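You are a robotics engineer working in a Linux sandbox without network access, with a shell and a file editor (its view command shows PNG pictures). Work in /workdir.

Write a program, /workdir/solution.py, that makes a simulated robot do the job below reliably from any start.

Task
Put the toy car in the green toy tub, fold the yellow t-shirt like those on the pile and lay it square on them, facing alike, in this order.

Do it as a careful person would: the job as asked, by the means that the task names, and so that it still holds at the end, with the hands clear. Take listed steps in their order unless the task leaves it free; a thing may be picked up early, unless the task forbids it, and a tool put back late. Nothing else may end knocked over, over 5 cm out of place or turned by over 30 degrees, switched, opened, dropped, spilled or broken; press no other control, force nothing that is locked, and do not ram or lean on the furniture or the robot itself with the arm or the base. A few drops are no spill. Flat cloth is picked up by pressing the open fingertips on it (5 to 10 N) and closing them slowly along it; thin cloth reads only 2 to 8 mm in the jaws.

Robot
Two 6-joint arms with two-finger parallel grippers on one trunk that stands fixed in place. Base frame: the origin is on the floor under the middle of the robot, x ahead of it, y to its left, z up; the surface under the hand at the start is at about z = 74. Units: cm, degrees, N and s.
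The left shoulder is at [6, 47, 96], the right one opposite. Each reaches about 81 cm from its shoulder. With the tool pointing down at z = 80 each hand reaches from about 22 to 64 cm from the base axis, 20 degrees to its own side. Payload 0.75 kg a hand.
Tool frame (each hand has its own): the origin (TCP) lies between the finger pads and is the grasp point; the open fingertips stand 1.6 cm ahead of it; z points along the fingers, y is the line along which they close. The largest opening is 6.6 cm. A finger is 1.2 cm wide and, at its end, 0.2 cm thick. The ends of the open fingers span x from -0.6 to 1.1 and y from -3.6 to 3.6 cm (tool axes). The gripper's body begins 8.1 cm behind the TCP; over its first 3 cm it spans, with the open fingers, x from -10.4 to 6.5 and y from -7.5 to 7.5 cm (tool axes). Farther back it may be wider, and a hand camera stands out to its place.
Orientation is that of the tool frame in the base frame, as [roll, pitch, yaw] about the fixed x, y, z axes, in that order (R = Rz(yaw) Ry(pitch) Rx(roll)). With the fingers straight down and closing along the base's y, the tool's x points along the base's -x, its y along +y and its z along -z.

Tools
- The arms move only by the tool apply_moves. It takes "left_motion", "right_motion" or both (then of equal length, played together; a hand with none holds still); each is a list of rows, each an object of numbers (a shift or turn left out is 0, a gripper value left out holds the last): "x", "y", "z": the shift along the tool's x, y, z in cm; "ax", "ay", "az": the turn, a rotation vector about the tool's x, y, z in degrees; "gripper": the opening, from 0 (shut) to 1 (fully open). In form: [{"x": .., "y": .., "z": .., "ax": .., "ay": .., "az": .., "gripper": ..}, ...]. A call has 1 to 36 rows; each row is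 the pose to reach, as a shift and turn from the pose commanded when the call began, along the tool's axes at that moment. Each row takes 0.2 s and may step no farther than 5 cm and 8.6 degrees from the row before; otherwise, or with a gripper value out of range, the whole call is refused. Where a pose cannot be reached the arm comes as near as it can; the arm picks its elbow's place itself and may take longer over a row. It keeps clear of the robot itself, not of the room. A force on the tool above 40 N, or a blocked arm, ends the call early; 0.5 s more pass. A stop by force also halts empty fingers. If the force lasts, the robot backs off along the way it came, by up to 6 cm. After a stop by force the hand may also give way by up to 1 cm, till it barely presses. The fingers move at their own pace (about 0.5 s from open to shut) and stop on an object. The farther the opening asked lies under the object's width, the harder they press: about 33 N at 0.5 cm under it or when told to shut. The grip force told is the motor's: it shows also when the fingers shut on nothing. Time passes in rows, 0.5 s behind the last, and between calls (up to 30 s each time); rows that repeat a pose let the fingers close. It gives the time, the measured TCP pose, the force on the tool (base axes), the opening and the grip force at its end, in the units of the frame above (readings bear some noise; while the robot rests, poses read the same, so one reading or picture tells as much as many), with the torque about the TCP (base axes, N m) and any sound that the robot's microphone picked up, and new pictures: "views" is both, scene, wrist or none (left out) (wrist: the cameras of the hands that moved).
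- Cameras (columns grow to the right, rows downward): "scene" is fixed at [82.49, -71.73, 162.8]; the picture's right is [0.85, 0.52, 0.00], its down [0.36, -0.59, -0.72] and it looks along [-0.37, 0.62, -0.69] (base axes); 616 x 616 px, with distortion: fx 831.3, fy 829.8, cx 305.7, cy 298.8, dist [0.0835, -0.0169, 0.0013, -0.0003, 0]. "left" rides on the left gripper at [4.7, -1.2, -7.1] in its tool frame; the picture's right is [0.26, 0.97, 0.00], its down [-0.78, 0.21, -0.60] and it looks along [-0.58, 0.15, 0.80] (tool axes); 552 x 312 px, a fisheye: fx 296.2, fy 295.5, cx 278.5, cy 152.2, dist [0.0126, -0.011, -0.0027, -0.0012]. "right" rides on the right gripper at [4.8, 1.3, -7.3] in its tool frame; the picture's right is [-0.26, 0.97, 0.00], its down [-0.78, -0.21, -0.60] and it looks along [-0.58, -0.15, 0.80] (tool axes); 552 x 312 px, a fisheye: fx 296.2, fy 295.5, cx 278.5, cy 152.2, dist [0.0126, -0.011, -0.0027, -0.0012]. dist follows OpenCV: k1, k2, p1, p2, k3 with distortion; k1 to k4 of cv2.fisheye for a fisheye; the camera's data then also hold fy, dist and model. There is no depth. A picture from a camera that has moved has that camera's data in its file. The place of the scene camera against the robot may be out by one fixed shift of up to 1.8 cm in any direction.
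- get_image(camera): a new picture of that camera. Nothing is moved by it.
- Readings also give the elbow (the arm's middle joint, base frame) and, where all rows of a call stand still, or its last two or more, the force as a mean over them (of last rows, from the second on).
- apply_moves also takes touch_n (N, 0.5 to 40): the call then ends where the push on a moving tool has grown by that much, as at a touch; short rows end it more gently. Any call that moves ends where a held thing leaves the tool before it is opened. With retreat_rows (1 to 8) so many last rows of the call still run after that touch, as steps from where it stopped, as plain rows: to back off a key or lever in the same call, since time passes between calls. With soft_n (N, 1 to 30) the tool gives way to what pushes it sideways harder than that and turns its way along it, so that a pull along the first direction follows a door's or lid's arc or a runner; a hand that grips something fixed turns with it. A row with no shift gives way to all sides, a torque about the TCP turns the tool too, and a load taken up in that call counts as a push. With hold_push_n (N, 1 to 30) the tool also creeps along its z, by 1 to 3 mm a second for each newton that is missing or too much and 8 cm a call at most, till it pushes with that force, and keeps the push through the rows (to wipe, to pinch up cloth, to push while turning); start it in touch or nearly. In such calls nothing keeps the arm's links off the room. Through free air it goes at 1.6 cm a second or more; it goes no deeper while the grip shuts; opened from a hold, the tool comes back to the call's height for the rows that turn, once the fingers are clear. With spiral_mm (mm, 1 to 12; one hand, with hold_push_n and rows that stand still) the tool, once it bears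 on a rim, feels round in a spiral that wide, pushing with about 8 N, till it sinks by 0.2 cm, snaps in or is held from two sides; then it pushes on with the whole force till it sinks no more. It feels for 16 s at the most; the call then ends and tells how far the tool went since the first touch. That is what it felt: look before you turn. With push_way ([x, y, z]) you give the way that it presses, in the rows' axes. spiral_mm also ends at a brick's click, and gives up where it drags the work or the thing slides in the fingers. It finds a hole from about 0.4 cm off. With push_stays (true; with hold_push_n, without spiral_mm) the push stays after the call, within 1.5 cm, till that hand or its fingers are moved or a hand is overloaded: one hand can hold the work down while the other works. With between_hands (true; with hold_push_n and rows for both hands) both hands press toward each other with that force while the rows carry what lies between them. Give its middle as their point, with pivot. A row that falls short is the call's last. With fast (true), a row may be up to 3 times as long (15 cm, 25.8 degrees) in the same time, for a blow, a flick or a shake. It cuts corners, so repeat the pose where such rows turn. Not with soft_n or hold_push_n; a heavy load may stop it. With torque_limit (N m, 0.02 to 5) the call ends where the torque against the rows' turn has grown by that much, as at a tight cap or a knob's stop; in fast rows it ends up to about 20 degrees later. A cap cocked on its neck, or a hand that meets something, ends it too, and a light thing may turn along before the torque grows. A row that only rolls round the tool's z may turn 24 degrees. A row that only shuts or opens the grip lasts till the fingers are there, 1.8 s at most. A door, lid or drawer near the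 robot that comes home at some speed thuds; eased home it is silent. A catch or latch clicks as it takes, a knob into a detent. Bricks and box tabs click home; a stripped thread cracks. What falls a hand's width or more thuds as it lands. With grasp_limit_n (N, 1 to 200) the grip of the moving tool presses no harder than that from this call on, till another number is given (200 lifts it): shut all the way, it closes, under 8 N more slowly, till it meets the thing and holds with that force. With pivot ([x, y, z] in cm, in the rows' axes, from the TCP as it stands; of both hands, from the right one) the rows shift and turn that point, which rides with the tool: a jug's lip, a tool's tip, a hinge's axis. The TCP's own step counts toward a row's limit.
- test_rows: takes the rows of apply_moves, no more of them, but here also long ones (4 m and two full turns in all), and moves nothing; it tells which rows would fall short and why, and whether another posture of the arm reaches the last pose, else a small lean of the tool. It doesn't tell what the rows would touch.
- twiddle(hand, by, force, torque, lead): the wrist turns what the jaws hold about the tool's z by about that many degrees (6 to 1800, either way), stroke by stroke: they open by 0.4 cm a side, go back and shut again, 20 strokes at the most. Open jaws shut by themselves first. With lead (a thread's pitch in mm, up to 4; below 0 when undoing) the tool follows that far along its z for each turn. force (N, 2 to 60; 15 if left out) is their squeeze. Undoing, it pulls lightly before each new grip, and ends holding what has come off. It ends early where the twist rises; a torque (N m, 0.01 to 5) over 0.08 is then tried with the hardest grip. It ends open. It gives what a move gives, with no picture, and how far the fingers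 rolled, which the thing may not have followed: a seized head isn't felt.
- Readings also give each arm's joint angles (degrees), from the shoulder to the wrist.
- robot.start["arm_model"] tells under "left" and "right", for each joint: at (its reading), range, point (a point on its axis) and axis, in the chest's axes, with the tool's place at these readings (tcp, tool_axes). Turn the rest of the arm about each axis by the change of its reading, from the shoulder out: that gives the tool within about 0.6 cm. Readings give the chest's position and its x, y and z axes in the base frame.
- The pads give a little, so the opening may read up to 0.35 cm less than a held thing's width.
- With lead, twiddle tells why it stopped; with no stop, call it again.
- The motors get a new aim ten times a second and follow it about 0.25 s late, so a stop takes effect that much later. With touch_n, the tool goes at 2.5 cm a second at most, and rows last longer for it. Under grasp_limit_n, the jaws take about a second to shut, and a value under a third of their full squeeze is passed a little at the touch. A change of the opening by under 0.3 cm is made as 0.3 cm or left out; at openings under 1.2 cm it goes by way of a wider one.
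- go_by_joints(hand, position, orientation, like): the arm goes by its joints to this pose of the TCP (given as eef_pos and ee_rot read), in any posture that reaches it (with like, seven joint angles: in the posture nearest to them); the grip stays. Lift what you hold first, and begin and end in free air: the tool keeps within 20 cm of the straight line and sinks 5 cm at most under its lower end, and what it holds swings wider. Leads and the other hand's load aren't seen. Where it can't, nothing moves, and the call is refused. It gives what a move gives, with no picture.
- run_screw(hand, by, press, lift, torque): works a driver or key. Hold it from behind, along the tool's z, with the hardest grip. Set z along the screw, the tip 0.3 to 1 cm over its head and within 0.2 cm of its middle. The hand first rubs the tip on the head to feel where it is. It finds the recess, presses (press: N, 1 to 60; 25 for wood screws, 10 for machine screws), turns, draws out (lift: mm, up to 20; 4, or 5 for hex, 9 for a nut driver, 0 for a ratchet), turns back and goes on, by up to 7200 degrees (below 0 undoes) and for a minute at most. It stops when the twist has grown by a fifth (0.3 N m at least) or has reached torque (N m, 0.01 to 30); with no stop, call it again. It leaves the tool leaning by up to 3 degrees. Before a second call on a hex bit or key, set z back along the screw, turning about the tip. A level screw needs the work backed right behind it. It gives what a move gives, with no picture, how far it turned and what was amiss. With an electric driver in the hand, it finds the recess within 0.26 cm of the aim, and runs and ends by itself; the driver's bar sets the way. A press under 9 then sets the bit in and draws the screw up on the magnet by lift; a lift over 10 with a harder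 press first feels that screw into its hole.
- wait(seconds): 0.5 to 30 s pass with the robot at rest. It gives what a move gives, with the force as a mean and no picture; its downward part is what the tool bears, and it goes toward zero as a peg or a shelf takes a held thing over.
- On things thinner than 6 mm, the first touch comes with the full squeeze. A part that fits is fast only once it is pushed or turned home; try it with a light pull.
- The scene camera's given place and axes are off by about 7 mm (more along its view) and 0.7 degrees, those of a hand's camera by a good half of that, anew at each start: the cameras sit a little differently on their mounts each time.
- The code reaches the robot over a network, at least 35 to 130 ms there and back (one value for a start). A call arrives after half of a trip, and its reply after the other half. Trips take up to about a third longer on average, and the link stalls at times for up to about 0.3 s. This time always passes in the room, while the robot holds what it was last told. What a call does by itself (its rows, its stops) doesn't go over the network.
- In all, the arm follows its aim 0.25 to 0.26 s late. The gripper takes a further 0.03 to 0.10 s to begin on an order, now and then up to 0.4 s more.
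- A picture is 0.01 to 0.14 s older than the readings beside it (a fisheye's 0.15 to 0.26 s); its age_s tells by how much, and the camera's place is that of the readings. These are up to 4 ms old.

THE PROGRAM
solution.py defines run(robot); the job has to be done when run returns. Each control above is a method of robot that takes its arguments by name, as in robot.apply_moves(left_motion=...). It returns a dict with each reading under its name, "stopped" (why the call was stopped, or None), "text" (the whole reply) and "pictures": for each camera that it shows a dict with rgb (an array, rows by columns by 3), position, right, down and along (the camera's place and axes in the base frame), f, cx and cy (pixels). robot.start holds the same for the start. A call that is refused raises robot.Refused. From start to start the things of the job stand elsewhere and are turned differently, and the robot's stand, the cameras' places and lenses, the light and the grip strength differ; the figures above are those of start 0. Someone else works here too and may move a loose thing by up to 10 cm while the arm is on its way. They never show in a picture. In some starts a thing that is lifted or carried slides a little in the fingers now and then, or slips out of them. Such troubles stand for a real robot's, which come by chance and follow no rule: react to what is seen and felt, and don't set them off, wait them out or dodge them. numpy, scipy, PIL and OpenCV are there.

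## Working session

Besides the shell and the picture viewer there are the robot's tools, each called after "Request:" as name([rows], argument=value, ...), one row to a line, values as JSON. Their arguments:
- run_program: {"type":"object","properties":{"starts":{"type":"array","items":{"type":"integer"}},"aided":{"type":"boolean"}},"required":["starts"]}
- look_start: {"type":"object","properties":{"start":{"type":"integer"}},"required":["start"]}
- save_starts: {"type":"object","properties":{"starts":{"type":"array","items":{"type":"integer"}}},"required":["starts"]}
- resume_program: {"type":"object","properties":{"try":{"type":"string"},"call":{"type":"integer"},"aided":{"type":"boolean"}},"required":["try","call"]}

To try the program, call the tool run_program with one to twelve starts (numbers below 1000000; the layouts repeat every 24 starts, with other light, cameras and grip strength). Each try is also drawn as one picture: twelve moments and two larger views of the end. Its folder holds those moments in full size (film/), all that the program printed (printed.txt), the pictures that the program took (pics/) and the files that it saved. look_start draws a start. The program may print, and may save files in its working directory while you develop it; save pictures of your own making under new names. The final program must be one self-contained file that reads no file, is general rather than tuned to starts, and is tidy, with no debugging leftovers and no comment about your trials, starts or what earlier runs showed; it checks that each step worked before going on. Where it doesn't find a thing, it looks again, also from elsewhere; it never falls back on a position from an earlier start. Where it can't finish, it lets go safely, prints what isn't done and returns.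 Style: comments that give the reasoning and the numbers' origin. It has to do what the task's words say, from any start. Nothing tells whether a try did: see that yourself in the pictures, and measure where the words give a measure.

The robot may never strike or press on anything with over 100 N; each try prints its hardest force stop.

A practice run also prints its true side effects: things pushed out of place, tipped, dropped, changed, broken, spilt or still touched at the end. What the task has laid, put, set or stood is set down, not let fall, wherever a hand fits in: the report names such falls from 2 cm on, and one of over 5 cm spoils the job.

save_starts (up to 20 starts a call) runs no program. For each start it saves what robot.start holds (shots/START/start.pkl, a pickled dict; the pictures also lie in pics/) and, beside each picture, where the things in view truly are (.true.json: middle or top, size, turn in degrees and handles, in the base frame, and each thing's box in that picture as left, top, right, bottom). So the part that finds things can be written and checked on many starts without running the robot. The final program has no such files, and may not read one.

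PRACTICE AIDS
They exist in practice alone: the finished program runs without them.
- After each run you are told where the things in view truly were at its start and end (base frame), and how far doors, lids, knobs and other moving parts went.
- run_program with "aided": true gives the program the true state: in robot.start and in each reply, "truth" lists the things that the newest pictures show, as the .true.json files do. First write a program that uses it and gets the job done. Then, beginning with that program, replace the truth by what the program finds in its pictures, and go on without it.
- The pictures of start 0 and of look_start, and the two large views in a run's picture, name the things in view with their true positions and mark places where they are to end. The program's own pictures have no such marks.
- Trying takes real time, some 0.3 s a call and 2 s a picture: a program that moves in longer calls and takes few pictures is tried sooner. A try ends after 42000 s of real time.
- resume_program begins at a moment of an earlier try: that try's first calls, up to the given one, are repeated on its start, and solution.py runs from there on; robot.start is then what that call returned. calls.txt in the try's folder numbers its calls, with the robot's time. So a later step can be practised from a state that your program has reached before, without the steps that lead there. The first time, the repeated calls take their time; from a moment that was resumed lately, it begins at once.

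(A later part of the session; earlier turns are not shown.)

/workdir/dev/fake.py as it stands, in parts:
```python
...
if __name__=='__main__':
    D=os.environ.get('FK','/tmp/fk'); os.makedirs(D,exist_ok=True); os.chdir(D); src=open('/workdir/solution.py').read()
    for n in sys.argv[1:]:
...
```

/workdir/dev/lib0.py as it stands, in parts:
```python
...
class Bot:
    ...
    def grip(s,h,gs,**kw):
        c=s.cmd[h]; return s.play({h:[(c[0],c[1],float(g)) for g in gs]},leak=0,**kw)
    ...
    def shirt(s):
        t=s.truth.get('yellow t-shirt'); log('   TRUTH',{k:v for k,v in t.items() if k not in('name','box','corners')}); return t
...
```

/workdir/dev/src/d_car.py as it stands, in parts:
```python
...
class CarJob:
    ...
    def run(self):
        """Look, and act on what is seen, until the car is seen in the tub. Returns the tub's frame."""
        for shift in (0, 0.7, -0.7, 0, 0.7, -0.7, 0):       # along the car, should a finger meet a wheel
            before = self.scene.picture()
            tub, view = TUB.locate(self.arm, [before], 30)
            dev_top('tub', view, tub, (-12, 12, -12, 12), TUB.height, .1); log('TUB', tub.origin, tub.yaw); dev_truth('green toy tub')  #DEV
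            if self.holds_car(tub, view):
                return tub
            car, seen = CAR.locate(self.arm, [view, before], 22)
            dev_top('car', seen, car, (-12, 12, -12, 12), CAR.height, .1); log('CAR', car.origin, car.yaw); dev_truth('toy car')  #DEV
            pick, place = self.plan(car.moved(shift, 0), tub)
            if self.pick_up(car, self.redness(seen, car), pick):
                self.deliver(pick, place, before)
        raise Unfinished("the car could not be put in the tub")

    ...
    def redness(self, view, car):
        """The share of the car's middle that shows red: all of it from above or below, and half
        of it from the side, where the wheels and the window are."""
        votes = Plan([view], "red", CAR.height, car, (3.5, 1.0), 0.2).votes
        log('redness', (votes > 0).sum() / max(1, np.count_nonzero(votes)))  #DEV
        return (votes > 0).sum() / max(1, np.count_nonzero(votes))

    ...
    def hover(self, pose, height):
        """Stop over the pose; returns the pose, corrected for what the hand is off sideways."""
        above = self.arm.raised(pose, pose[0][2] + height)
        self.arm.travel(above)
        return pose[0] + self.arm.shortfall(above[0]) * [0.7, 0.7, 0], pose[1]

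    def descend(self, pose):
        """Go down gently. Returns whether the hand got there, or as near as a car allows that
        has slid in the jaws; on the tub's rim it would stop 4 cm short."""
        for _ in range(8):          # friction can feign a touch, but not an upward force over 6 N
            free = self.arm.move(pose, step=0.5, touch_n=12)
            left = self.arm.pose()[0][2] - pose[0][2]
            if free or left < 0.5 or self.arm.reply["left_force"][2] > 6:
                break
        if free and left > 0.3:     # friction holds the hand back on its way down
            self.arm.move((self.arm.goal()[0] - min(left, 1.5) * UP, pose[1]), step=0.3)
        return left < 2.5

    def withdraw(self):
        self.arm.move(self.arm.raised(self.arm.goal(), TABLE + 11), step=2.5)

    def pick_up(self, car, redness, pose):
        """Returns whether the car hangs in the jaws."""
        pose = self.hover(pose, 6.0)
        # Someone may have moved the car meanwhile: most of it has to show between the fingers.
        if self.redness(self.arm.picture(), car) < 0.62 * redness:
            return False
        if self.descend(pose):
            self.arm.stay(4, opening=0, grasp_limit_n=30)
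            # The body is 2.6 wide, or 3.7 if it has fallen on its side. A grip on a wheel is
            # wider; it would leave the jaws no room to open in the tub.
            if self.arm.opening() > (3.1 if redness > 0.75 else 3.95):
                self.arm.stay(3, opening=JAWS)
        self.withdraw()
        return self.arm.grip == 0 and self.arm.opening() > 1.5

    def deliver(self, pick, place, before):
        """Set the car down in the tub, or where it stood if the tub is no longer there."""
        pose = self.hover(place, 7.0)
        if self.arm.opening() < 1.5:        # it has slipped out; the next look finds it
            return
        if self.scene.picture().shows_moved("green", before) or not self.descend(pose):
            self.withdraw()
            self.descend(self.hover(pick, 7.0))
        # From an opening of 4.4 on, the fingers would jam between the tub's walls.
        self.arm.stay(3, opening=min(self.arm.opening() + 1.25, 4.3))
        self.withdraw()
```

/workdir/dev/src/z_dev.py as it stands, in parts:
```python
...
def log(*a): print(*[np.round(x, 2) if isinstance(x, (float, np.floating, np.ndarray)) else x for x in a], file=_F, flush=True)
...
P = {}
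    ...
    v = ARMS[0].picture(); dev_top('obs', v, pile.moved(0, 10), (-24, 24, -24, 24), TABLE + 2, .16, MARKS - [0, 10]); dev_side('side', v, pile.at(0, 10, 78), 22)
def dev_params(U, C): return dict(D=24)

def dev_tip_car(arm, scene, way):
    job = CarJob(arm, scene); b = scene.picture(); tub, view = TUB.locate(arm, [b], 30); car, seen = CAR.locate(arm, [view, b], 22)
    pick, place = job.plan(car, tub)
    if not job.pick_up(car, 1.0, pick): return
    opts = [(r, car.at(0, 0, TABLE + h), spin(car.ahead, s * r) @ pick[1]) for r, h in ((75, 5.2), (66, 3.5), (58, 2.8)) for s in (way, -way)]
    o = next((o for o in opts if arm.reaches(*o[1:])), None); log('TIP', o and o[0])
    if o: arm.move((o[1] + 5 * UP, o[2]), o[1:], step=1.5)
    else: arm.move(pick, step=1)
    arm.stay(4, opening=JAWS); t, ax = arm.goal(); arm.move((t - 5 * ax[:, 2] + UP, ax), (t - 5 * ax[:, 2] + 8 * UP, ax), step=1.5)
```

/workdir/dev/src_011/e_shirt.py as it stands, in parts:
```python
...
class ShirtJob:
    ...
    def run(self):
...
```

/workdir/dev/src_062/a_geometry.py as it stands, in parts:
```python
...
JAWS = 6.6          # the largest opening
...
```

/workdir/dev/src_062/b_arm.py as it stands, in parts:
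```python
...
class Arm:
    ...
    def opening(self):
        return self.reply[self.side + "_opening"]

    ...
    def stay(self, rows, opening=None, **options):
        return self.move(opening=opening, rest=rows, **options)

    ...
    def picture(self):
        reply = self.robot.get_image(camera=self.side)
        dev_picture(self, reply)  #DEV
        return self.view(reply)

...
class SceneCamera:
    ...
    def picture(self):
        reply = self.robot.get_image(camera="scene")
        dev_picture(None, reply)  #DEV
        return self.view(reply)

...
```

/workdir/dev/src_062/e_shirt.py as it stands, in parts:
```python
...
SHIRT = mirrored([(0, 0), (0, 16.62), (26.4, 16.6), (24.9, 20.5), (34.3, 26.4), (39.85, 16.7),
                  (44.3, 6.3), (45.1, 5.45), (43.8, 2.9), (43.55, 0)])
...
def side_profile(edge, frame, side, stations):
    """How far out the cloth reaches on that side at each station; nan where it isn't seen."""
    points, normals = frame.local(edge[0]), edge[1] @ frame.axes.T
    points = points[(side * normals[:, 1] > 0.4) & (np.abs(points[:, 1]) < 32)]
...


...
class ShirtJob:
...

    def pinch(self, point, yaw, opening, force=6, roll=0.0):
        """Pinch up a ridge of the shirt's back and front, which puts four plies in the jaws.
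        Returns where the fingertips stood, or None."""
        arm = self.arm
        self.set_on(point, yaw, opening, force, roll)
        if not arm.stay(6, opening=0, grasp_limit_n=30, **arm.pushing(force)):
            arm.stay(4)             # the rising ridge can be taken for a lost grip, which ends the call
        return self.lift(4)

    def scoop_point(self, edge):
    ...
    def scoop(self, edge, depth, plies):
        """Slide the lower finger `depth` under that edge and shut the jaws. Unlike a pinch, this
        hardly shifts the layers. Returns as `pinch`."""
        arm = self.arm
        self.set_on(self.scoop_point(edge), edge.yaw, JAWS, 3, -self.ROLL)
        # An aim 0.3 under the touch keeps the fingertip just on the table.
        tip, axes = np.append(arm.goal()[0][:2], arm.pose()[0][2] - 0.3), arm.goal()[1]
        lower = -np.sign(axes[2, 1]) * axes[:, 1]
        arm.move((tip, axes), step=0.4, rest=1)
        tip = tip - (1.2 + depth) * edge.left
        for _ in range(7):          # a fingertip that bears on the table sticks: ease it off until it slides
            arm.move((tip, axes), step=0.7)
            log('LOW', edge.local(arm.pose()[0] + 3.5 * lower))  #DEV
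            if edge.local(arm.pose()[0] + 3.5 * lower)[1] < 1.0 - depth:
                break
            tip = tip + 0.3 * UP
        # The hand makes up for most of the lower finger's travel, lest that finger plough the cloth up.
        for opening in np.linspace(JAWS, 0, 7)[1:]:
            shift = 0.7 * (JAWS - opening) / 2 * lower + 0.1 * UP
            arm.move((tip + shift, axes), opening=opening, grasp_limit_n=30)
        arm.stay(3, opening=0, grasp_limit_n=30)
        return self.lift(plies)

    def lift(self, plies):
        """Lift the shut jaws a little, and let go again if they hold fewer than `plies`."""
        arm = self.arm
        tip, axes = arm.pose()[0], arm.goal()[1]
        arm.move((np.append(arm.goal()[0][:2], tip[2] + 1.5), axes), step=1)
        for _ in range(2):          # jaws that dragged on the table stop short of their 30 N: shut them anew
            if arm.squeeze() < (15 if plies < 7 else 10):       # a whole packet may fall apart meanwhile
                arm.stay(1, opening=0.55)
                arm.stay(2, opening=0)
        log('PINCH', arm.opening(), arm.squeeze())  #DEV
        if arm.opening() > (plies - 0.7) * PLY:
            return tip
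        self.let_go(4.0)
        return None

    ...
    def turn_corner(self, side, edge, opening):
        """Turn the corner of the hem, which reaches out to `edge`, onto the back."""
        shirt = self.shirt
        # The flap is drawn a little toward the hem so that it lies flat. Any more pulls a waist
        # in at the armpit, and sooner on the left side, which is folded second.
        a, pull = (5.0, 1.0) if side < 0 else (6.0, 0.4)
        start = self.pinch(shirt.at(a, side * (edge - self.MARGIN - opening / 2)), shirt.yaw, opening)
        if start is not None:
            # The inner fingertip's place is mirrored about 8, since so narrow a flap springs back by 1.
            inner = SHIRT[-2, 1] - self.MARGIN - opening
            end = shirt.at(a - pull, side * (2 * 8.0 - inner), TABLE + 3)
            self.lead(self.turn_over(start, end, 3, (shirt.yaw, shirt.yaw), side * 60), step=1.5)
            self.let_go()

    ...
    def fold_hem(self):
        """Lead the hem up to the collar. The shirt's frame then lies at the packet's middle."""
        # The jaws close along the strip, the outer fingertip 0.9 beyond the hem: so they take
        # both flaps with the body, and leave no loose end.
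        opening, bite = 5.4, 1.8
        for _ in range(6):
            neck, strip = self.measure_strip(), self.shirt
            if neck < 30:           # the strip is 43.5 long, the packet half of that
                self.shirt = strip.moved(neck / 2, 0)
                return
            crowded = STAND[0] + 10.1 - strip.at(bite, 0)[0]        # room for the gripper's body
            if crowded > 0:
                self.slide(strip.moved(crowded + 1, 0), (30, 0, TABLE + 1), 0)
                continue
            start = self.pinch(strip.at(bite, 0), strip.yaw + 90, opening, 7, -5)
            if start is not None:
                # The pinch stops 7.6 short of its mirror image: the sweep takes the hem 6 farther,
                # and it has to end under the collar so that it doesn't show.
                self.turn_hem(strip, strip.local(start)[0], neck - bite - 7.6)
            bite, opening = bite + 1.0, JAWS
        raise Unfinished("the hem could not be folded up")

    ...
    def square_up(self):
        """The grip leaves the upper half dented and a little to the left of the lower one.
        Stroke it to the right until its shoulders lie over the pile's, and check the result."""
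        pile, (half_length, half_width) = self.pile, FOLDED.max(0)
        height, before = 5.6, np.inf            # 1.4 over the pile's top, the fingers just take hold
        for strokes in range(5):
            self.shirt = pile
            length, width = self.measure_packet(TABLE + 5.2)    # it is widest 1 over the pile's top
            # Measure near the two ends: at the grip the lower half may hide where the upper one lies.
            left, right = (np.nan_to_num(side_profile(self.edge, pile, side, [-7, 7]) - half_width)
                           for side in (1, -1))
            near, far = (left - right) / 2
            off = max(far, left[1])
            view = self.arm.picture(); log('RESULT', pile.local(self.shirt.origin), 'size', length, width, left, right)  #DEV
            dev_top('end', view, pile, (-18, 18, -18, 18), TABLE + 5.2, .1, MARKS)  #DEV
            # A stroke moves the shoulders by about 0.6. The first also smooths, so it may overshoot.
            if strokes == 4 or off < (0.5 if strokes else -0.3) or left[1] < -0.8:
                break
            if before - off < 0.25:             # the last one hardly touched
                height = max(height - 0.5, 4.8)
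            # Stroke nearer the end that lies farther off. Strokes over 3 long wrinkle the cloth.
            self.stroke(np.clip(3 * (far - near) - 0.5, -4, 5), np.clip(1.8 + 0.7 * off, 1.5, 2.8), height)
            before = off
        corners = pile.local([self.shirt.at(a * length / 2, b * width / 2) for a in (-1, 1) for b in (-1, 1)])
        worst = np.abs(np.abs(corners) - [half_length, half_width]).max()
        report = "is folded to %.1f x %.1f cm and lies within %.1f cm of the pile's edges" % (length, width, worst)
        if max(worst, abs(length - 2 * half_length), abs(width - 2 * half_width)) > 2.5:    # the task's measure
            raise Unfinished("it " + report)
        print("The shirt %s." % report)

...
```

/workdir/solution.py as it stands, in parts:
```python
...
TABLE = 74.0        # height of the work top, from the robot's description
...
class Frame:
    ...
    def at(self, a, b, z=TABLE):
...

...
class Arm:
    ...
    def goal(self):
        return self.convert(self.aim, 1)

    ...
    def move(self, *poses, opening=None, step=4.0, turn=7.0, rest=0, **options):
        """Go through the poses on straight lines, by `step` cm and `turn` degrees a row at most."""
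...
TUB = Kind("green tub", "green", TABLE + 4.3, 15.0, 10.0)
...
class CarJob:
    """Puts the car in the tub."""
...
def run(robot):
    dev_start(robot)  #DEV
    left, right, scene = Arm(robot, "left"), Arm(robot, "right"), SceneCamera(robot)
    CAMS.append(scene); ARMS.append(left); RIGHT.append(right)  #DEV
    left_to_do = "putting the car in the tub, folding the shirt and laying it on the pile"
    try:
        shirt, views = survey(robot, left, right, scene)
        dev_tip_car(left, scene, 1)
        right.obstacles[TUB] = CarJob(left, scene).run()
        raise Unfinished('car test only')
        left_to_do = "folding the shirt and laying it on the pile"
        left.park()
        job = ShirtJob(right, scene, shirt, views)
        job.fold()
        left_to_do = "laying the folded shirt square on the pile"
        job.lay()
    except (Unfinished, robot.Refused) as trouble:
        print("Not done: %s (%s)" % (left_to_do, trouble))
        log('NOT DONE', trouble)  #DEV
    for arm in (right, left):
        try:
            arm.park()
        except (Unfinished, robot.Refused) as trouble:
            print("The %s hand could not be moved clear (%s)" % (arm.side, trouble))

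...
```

```bash
cd /workdir && python3 - <<'E'
p='dev/src/d_car.py'; s=open(p).read()
s=s.replace('''        for shift in (0, 0.7, -0.7, 0, 0.7, -0.7, 0):       # along the car, should a finger meet a wheel
''','''        # The body, 2.6 wide, gives the surest grip. By its wheels, or fallen over, the car is up
        # to 3.9 wide, which only just leaves the jaws room to open in the tub.
        widest = 3.1
        for shift in (0, 0.5, -0.5, 0, 0.8, -0.8, 0, 0):    # along the car, should a finger meet a wheel
''')
s=s.replace('''            if self.pick_up(car, self.redness(seen, car), pick):
                self.deliver(pick, place, before)
''','''            pose = self.hover(pick, 6.0)
            # Someone may have moved the car meanwhile: most of it has to show between the fingers.
            if self.redness(self.arm.picture(), car) > 0.6 * self.redness(seen, car):
                if self.pick_up(pose, widest):
                    self.deliver(pick, place, before)
                widest = 3.95
''')
a=s.index('    def pick_up'); b=s.index('    def deliver')
s=s[:a]+'''    def pick_up(self, pose, widest):
        """Returns whether the car hangs in the jaws, in a grip no wider than `widest`."""
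        if self.descend(pose):
            self.arm.stay(4, opening=0, grasp_limit_n=30)
            if self.arm.opening() > widest:
                self.arm.stay(3, opening=JAWS)
        self.withdraw()
        return self.arm.grip == 0 and self.arm.opening() > 1.5

'''+s[b:]
s=s.replace("for _ in range(8):          # friction can feign","for _ in range(12):         # friction can feign")
open(p,'w').write(s)
E
sed -n 50,150p dev/src/d_car.py | grep -v '#DEV'; cat dev/tz.py; python3 dev/tz.py 058; grep -h "folded blue" runs/058_start150/log.txt | head -2; grep -h "TRUTH yellow" runs/058_start150/log.txt | tail -2
```

```text
PILE = Kind("pile of shirts", "blue", TABLE + 3.7, 22.9, 18.9)


# ---------------------------------------------------------------- the car

class CarJob:
    """Puts the car in the tub."""

    HOLD = 1.3      # fingertips over the car's foot: the pads then lie on its sides, between the wheels
    FLOOR = 0.4     # thickness of the tub's floor

    def __init__(self, arm, scene):
        self.arm, self.scene = arm, scene

    def run(self):
        """Look, and act on what is seen, until the car is seen in the tub. Returns the tub's frame."""
        # The body, 2.6 wide, gives the surest grip. By its wheels, or fallen over, the car is up
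        # to 3.9 wide, which only just leaves the jaws room to open in the tub.
        widest = 3.1
        for shift in (0, 0.5, -0.5, 0, 0.8, -0.8, 0, 0):    # along the car, should a finger meet a wheel
            before = self.scene.picture()
            tub, view = TUB.locate(self.arm, [before], 30)
            if self.holds_car(tub, view):
                return tub
            car, seen = CAR.locate(self.arm, [view, before], 22)
            pick, place = self.plan(car.moved(shift, 0), tub)
            pose = self.hover(pick, 6.0)
            # Someone may have moved the car meanwhile: most of it has to show between the fingers.
            if self.redness(self.arm.picture(), car) > 0.6 * self.redness(seen, car):
                if self.pick_up(pose, widest):
                    self.deliver(pick, place, before)
                widest = 3.95
        raise Unfinished("the car could not be put in the tub")

    def holds_car(self, tub, view):
        """Whether the car lies in the tub: to lie on its floor, it can be off its middle by
        3 cm along it and 2.5 cm across."""
        return any(np.all(np.abs(tub.local(car.origin)) < [3.2, 2.8])
                   for car in CAR.spots([view], self.arm, 5.0))

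    def redness(self, view, car):
        """The share of the car's middle that shows red: all of it from above or below, and half
        of it from the side, where the wheels and the window are."""
        votes = Plan([view], "red", CAR.height, car, (3.5, 1.0), 0.2).votes
        return (votes > 0).sum() / max(1, np.count_nonzero(votes))

    def plan(self, car, tub):
        """Poses for taking the car and for setting it down along the tub.

        A lean along the car, kept in both, adds reach and leaves the car level. Any other tilt
        tips the car in the jaws, so it counts five times as much.
        """
        def best(tip, yaws, lean):
            options = [(self.arm.tilted(tip, tool(yaw, lean), 58.5), cost) for yaw, cost in yaws]
            return min(((5 * tilt + cost, pose) for (tilt, pose), cost in options), key=lambda o: o[0])

        car_yaws = [(car.yaw + flip, 0) for flip in (0, 180)]
        tub_yaws = [(tub.yaw + flip + skew, abs(skew)) for flip in (0, 180) for skew in (0, -12, 12)]
        plans = []
        for lean in range(-32, 33, 8):
            pick = best(car.at(0, 0, TABLE + self.HOLD), car_yaws, lean)
            place = best(tub.at(0, 0, TABLE + self.HOLD + self.FLOOR), tub_yaws, lean)
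            plans.append((pick[0] + place[0] + abs(lean), pick[1], place[1]))
        cost, pick, place = min(plans, key=lambda plan: plan[0])
        if cost > 200:
            raise Unfinished("the car or the tub is out of the left hand's reach")
        return pick, place

    def hover(self, pose, height):
        """Stop over the pose; returns the pose, corrected for what the hand is off sideways."""
        above = self.arm.raised(pose, pose[0][2] + height)
        self.arm.travel(above)
        return pose[0] + self.arm.shortfall(above[0]) * [0.7, 0.7, 0], pose[1]

    def descend(self, pose):
        """Go down gently. Returns whether the hand got there, or as near as a car allows that
        has slid in the jaws; on the tub's rim it would stop 4 cm short."""
        for _ in range(12):         # friction can feign a touch, but not an upward force over 6 N
            free = self.arm.move(pose, step=0.5, touch_n=12)
            left = self.arm.pose()[0][2] - pose[0][2]
            if free or left < 0.5 or self.arm.reply["left_force"][2] > 6:
                break
        if free and left > 0.3:     # friction holds the hand back on its way down
            self.arm.move((self.arm.goal()[0] - min(left, 1.5) * UP, pose[1]), step=0.3)
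        return left < 2.5

    def withdraw(self):
        self.arm.move(self.arm.raised(self.arm.goal(), TABLE + 11), step=2.5)

    def pick_up(self, pose, widest):
        """Returns whether the car hangs in the jaws, in a grip no wider than `widest`."""
        if self.descend(pose):
            self.arm.stay(4, opening=0, grasp_limit_n=30)
            if self.arm.opening() > widest:
                self.arm.stay(3, opening=JAWS)
        self.withdraw()
        return self.arm.grip == 0 and self.arm.opening() > 1.5
import sys,glob,re
for d in sorted(glob.glob(f'/workdir/runs/{sys.argv[1]}_start*'),key=lambda d:int(d.split('start')[-1])):
    out=[]; last=''
    for l in open(d+'/log.txt'):
        if l.startswith(('TRACK','STRIP','PACKET')): last=l[0]
        m=re.search(r"TRUTH yellow t-shirt \{'centre': \[[^,]*, [^,]*, ([\d.]+)\].*'top_z': ([\d.]+)",l)
        if m and last:
            c,t=float(m[1]),float(m[2]); b=78.2 if c>78 else 74; out.append('%s%.1f/%.1f'%(last,t-b,c-b))
    print(d.split('start')[-1],' '.join(out))
144 T0.8/0.2 T2.7/0.4 T2.7/0.4 T2.6/0.5 T2.6/0.5 T2.6/0.7 T2.6/0.7 T3.5/0.8 S3.5/0.8 S5.0/1.5 P5.0/1.5 P4.8/1.3 P4.2/1.3 P4.3/1.4 P3.5/1.4
145 T0.8/0.2 T3.0/0.4 T3.0/0.4 T2.4/0.5 T2.5/0.5 T2.5/0.5 T2.8/0.7 T2.8/0.7 T4.8/0.9 S4.8/0.9 S4.2/1.4 P4.2/1.4 P4.1/1.4 P4.1/1.3 P4.4/1.5 P3.6/1.4
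147 T0.8/0.2 T4.0/0.5 T4.0/0.5 T3.5/0.6 T3.5/0.6 T3.2/0.7 T3.2/0.7 T3.6/0.9 S3.6/0.9 S3.4/0.8 S3.5/0.8 S4.7/1.4 P4.7/1.4 P4.0/1.3 P4.4/1.6 P3.7/1.5
150 T0.8/0.2 T2.9/0.4 T2.9/0.4 T3.3/0.6 T3.3/0.6 T3.0/0.7 T3.0/0.7 T3.5/1.0 S3.5/1.0 S4.5/1.6 P4.5/1.6 P4.0/1.4 P4.1/1.5 P3.9/1.4
153 T0.8/0.2 T2.7/0.4 T2.7/0.4 T2.8/0.5 T2.8/0.5 T2.9/0.7 T2.9/0.7 T4.1/0.9 S4.1/0.9 S3.1/0.8 S4.7/1.4 P4.7/1.4 P4.0/1.3 P4.8/1.5
156 T0.8/0.2 T3.0/0.4 T3.0/0.4 T3.9/0.5 T3.9/0.5 T3.1/0.7 T3.1/0.7 T3.6/0.9 S3.6/0.9 S3.2/0.9 S4.4/1.5 P4.4/1.5 P3.8/1.4 P3.8/1.4 P4.4/1.6 P3.9/1.5
161 T0.8/0.2 T2.9/0.4 T2.9/0.4 T2.9/0.5 T2.9/0.5 T2.8/0.7 T2.8/0.7 T4.4/1.0 S4.4/1.0 S4.8/1.6 P4.8/1.6 P4.4/1.5 P4.5/1.6 P4.0/1.5
162 T0.8/0.2 T3.1/0.4 T3.1/0.4 T4.0/0.5 T4.0/0.5 T2.9/0.7 T2.9/0.7 T3.3/0.8 S3.3/0.8 S4.4/1.3 P4.4/1.3 P4.3/1.2 P4.9/1.5 P3.6/1.3
163 T0.8/0.2 T2.9/0.4 T2.9/0.4 T3.5/0.5 T3.5/0.5 T2.9/0.7 T2.9/0.7 T3.4/0.8 S3.4/0.8 S5.8/1.5 P5.8/1.5 P5.7/1.4 P5.0/1.7 P3.7/1.5
164 T0.8/0.2 T3.2/0.4 T3.2/0.4 T3.3/0.5 T3.5/0.5 T3.5/0.5 T3.2/0.7 T3.2/0.7 T3.2/0.9 S3.2/0.9 S4.2/1.4 P4.2/1.4 P4.4/1.4 P5.6/1.5 P4.2/1.4
165 T0.8/0.2 T2.9/0.4 T2.9/0.4 T3.2/0.5 T2.7/0.5 T2.7/0.5 T3.0/0.7 T3.0/0.7 T3.1/0.8 S3.1/0.8 S3.1/0.7 S3.7/1.3 P3.7/1.3 P3.6/1.2 P3.5/1.2 P3.8/1.3 P3.4/1.2
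167 T0.8/0.2 T3.1/0.4 T3.1/0.4 T3.3/0.6 T3.3/0.6 T3.3/0.8 T3.3/0.8 T3.8/1.0 S3.8/1.0 S4.4/0.9 S4.6/1.6 P4.6/1.6 P4.2/1.5 P5.7/1.7 P4.3/1.5
  TRUTH folded blue t-shirt {'centre': [51.7, -72.1, 77.1], 'size': [18.9, 22.9, 2.1], 'yaw': -83.0, 'tilt': 0}
  TRUTH folded blue t-shirt {'centre': [51.7, -72.1, 77.1], 'size': [18.9, 22.9, 2.1], 'yaw': -83.0, 'tilt': 0}
  TRUTH yellow t-shirt {'centre': [50.0, -71.8, 79.7], 'corners': [[39.9, -65.2, 80.2], [41.9, -81.3, 79.5], [60.7, -79.4, 78.7], [59.3, -61.4, 77.7]], 'top_z': 82.3, 'own_corners': [[58.0, -68.8, 79.1], [58.9, -72.7, 78.5], [54.7, -66.2, 79.2], [55.9, -73.8, 79.9]], 'lies_open': 0.26, 'neck': [61.1, -70.3, 78.3]}
  TRUTH yellow t-shirt {'centre': [50.4, -72.6, 79.6], 'corners': [[40.2, -66.0, 80.1], [41.8, -81.7, 78.7], [61.6, -80.6, 78.6], [59.3, -61.8, 78.1]], 'top_z': 82.1, 'own_corners': [[58.5, -69.7, 79.2], [59.5, -73.7, 78.7], [55.3, -67.0, 79.3], [56.3, -74.8, 79.6]], 'lies_open': 0.27, 'neck': [61.9, -71.5, 78.3]}
```

```bash
cd /workdir && python3 - <<'E'
p='dev/src/e_shirt.py'; s=open(p).read()
def rep(a,b):
    global s
    assert s.count(a)==1,a
    s=s.replace(a,b)
rep('''    def pinch(self, point, yaw, opening, force=6, roll=0.0):
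        """Pinch up a ridge of the shirt's back and front, which puts four plies in the jaws.
        Returns where the fingertips stood, or None."""''','''    def pinch(self, point, yaw, opening, plies=4, force=6, roll=0.0):
        """Pinch up a ridge; one of the shirt's back and front puts four plies in the jaws.
        Returns where the fingertips stood, or None."""''')
rep('''        return self.lift(4)
''','''        return self.lift(plies)
''')
rep('''        opening, bite = 5.4, 1.8
''','''        opening, bite, plies = 5.4, 1.8, 6
        plies = P['plies']  #DEV
''')
rep('''strip.yaw + 90, opening, 7, -5)''','''strip.yaw + 90, opening, plies, 7, -5)''')
rep('''            bite, opening = bite + 1.0, JAWS
''','''            opening, bite, plies = JAWS, bite + 0.7, 4
''')
rep('''            inner = SHIRT[-2, 1] - self.MARGIN - opening
            end = shirt.at(a - pull, side * (2 * 8.0 - inner), TABLE + 3)
''','''            # The flaps have to meet, so the left one makes up for a right fold that lies over 7.2 out.
            crease = 8.0 if side < 0 else 8.0 - np.clip(-self.right_fold[2, 1] - 7.2, 0, 1.2) / 2
            inner = SHIRT[-2, 1] - self.MARGIN - opening
            end = shirt.at(a - pull, side * (2 * crease - inner), TABLE + 3)
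''')
rep('''            # Measure near the two ends: at the grip the lower half may hide where the upper one lies.
            left, right = (np.nan_to_num(side_profile(self.edge, pile, side, [-7, 7]) - half_width)
                           for side in (1, -1))
            near, far = (left - right) / 2
            off = max(far, left[1])
''','''            # Only the left edge tells where the upper half lies: on the right, the lower half may
            # peep out or the shoulder be tucked under.
            near, off = np.nan_to_num(side_profile(self.edge, pile, 1, [-7, 7]) - half_width)
            left, right = (side_profile(self.edge, pile, side, [-7, -3.5, 0, 3.5, 7]) - half_width for side in (1, -1))  #DEV
''')
rep('''off < (0.5 if strokes else -0.3) or left[1] < -0.8:''','''off < (0.5 if strokes else -0.5):''')
rep('''np.clip(3 * (far - near) - 0.5, -4, 5)''','''np.clip(3 * (off - near) - 2, -4, 2.5)''')
open(p,'w').write(s)
p='dev/src/z_dev.py'; s=open(p).read()
rep("return dict(D=24)","return dict(plies=C(6, 20, 20))")
rep("    arm.stay(4, opening=JAWS); t, ax = arm.goal();","    t, ax = arm.goal(); arm.move((t + 1.0 * np.sign(ax[2, 1]) * ax[:, 1] * bool(o), ax), opening=4.6, rest=3); t, ax = arm.goal();")
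rep("((75, 5.2), (66, 3.5), (58, 2.8))","((75, 5.2),)")
open(p,'w').write(s)
E
python3 dev/build.py && python3 - <<'E'
s=open('/workdir/solution.py').read()
s=s.replace("        right.obstacles[TUB] = CarJob(left, scene).run()\n","        try:\n            dev_tip_car(left, scene, 1); log('STAGED')\n            right.obstacles[TUB] = CarJob(left, scene).run()\n        except Unfinished as e: print('CAR FAILED', e)\n")
s=s.replace("(15 if plies < 7 else 10)","(10 if plies == 7 else 15)")
open('/workdir/solution.py','w').write(s)
E
cat dev/fk.sh; mkdir -p /tmp/fk; sed -n 1,60p dev/fake.py
```

```text
#!/bin/bash
# dry run of solution.py on the given layouts (default all), in parallel; prints warnings and chosen log lines
L=${L:-$(seq 0 23)}
echo $L | tr ' ' '\n' | xargs -P $(nproc) -I{} sh -c 'FK=/tmp/fk/{} OMP_NUM_THREADS=1 OPENBLAS_NUM_THREADS=1 python3 /workdir/dev/fake.py {} > /tmp/fk/out{}.txt 2>&1'
for n in $L; do echo "$(tail -4 /tmp/fk/out$n.txt | tr '\n' ' ') $(grep -hE "${1:-NOT DONE}" /tmp/fk/$n/log.txt 2>/dev/null | tr '\n' ' ')" | cut -c1-260; done
"""kinematic stand-in with flat drawings of the things: checks that the program runs and its rows are legal"""
import pickle,sys,json,os,numpy as np,cv2
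from scipy.spatial.transform import Rotation as Rot
PILES={3: (45.0, -66.0, 18.9), 5: (50.7, -63.5, 18.6), 10: (45.8, -66.8, -4.6), 11: (47.6, -73.6, 27.7), 12: (40.0, -51.2, -20.0), 16: (41.4, -64.3, -5), 22: (49.7, -69.2, 13), 2: (36.4, -68.0, -5.6), 8: (37.1, -62.3, 0), 9: (43.1, -59.9, -13), 0: (47.1, -66.6, -18.0), 23: (42.2, -67.8, -21), 13: (41.0, -63.6, 15.3), 14: (50.0, -62.2, 13.3), 4: (49.5, -59.2, -5.6), 1: (51.3, -60.0, 9.0), 17: (52.3, -63.6, 7.4), 6: (51.6,-71.6,7.7), 7: (57.3,-56.2,4.8), 15: (42.8,-59.7,4.1), 18: (42.2,-60.2,14.6), 19: (44.8,-66.5,-12.9), 20: (48.8,-54.1,3.1), 21: (41.7,-54.5,19.6)}
class Fake:
    class Refused(Exception): pass
    def __init__(s,n,G):
        s.G=G; s.start=pickle.load(open(f'/workdir/shots/{n}/start.pkl','rb')); T={}
        for c in('scene','left','right'):
            for t in json.load(open(f'/workdir/shots/{n}/pics/000_{c}.true.json'))['things']: T[t['name']]=t
        F=G['Frame']; t=T['yellow t-shirt']; c=np.array(t['own_corners'])[:,:2]; o=(c[0]+c[1])/2; s.shirt=F(o,G['azimuth'](np.array(t['neck'][:2])-o))
        s.car=F(T['toy car']['centre'],T['toy car']['yaw']); s.tub=F(T['green toy tub']['centre'],T['green toy tub']['yaw']); p=PILES.get(n,(48,-67,10)); s.pile=F(p,p[2])
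        s.s=dict(s.start); s.t=0; s.stage=0; s.rel={}; s.cams=s.start['pictures']; s.rays={}; s.held=None
        for h in('left','right'):
            p,R=s.pose(h); c=s.cams[h]; s.rel[h]=(R.inv().apply(c['position']-p),R.inv().apply([c['right'],c['down'],c['along']]))
        s.start=dict(s.start,pictures={c:s.get_image(c)['pictures'][c] for c in s.cams})
    def pose(s,h): return np.array(s.s[h+'_eef_pos']),Rot.from_euler('xyz',s.s[h+'_ee_rot'],degrees=True)
    def apply_moves(s,**k):
        for h in('left','right'):
            rows=k.get(h+'_motion')
            if not rows: continue
            assert len(rows)<=36; n=len(rows)
            p0,R0=s.pose(h); d0=np.zeros(3);r0=Rot.identity(); was=s.s[h+'_opening']; tips=[]
            for r in rows:
                d=np.array([r.get(a,0) for a in'xyz']); q=Rot.from_rotvec(np.radians([r.get(a,0) for a in('ax','ay','az')]))
                assert np.linalg.norm(d-d0)<=5 and np.degrees((r0.inv()*q).magnitude())<=8.6,(d,d0); d0,r0=d,q
                assert 0<=r['gripper']<=1; s.s[h+'_opening']=max(.6 if h=='right' else 2.5,r['gripper']*6.6); s.s[h+'_grasp_force']=30.*(r['gripper']==0)
                tips.append((p0+R0.apply(d)+(R0*q).apply([0,0,1.6]),(R0*q).as_matrix()))
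            bad=[i for i,t in enumerate(tips) if not s.arms[h].reaches(*t,59.6) and not 116<s.arms[h].posture(*t)[0][2]<123]
            if bad: print('  !! reach',h,round(s.t),bad,np.round(tips[bad[0]][0]),np.round(s.arms[h].posture(*tips[bad[0]])[0]))
            s.s[h+'_eef_pos']=list(p0+R0.apply(d0)); s.s[h+'_ee_rot']=list((R0*r0).as_euler('xyz',degrees=True)); F=s.G['Frame']; tip=tips[-1][0]
            if 'hold_push_n' in k and was>6 and s.s[h+'_opening']>6 and tip[2]<77:
                q=(R0*r0*R0.inv()).as_rotvec()[2]; t0=p0+R0.apply([0,0,1.6]); s.shirt=F(tip+Rot.from_rotvec([0,0,q]).apply(np.append(s.shirt.origin,t0[2])-t0),s.shirt.yaw+np.degrees(q))
            if h=='left' and was==2.5 and s.s[h+'_opening']>3: s.car=F(tip,s.tub.yaw)
            if h=='right' and was==.6 and s.s[h+'_opening']>2:
                s.stage+=1
                if s.stage==5: s.shirt=s.shirt.moved(s.shirt.local(tip)[0]-36+32,0)
                if s.stage==6: s.shirt=s.pile
        s.t+=.2*n+.6; s.s.update(time=round(s.t,1),stopped=None,text=''); return dict(s.s)
    def get_image(s,camera):
        G=s.G; c=dict(s.cams[camera])
        if camera!='scene':
            p,R=s.pose(camera); c['position']=p+R.apply(s.rel[camera][0]); c['right'],c['down'],c['along']=R.apply(s.rel[camera][1])
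        class O: fault=np.zeros(6)
        v=G['View'](c,O,np.eye(6)); im=np.zeros_like(c['rgb']); im[:]=(170,135,92); S=G['SHIRT']; rect=lambda l,w:np.array([(-l,-w),(l,-w),(l,w),(-l,w),(-l,-w)])/2
        shape=[S,np.vstack([[(0,0),(0,-8),(10,-9)],S[2:]]),np.vstack([[(0,0),(0,-9),(43,-9)],S[6:]]),np.vstack([[(0,0),(0,-9),(43,-9)],S[6:-2],[(10,9),(0,8),(0,0)]]),np.vstack([[(0,0),(0,-9),(43,-9)],S[6:14],[(43,9),(0,9),(0,0)]]),G["FOLDED"]][min(s.stage,5)]
        for fr,ch,z,col in((s.pile,G['FOLDED'],77.7,(65,85,120)),(s.shirt,shape,74.3 if s.stage<6 else 79.2,(180,140,48)),(s.tub,rect(15,10),78.3,(80,125,30)),(s.car,rect(8.8,2.8),76.7,(130,45,38))):
            pts=np.vstack([np.linspace(fr.at(*a,z),fr.at(*b,z),30) for a,b in zip(ch,ch[1:])]); uv=v.pixels(pts); uv=uv[uv[:,0]>-999]
            if len(uv)>3: cv2.fillPoly(im,[np.round(uv*16).astype(np.int32)],col,cv2.LINE_AA,4)
        if camera!='scene':
            for f in([(178,120),(186,140),(165,312),(0,312),(0,215)],[(360,72),(552,105),(552,312),(455,312),(362,100)]):
                f=np.array(f,np.int32)
                if camera=='left': f[:,0]=552-f[:,0]
                cv2.fillPoly(im,[f],(48,44,42))
        c['rgb']=im; return dict(stopped=None,text='',pictures={camera:c})
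if __name__=='__main__':
    D=os.environ.get('FK','/tmp/fk'); os.makedirs(D,exist_ok=True); os.chdir(D); src=open('/workdir/solution.py').read()
    for n in sys.argv[1:]:
        g={}; exec(compile(src,'/workdir/solution.py','exec'),g); f=Fake(int(n),g); f.arms={h:g['Arm'](f,h) for h in('left','right')}; g['run'](f); print(n,'t',round(f.t),'stage',f.stage)
```

```bash
cd /workdir && L="0 5 13" dev/fk.sh
```

```text
  File "/workdir/solution.py", line 1392, in dev_tip_car     if not job.pick_up(car, 1.0, pick): return            ~~~~~~~~~~~^^^^^^^^^^^^^^^^ TypeError: CarJob.pick_up() takes 3 positional arguments but 4 were given  
  File "/workdir/solution.py", line 1392, in dev_tip_car     if not job.pick_up(car, 1.0, pick): return            ~~~~~~~~~~~^^^^^^^^^^^^^^^^ TypeError: CarJob.pick_up() takes 3 positional arguments but 4 were given  
  File "/workdir/solution.py", line 1392, in dev_tip_car     if not job.pick_up(car, 1.0, pick): return            ~~~~~~~~~~~^^^^^^^^^^^^^^^^ TypeError: CarJob.pick_up() takes 3 positional arguments but 4 were given  
```

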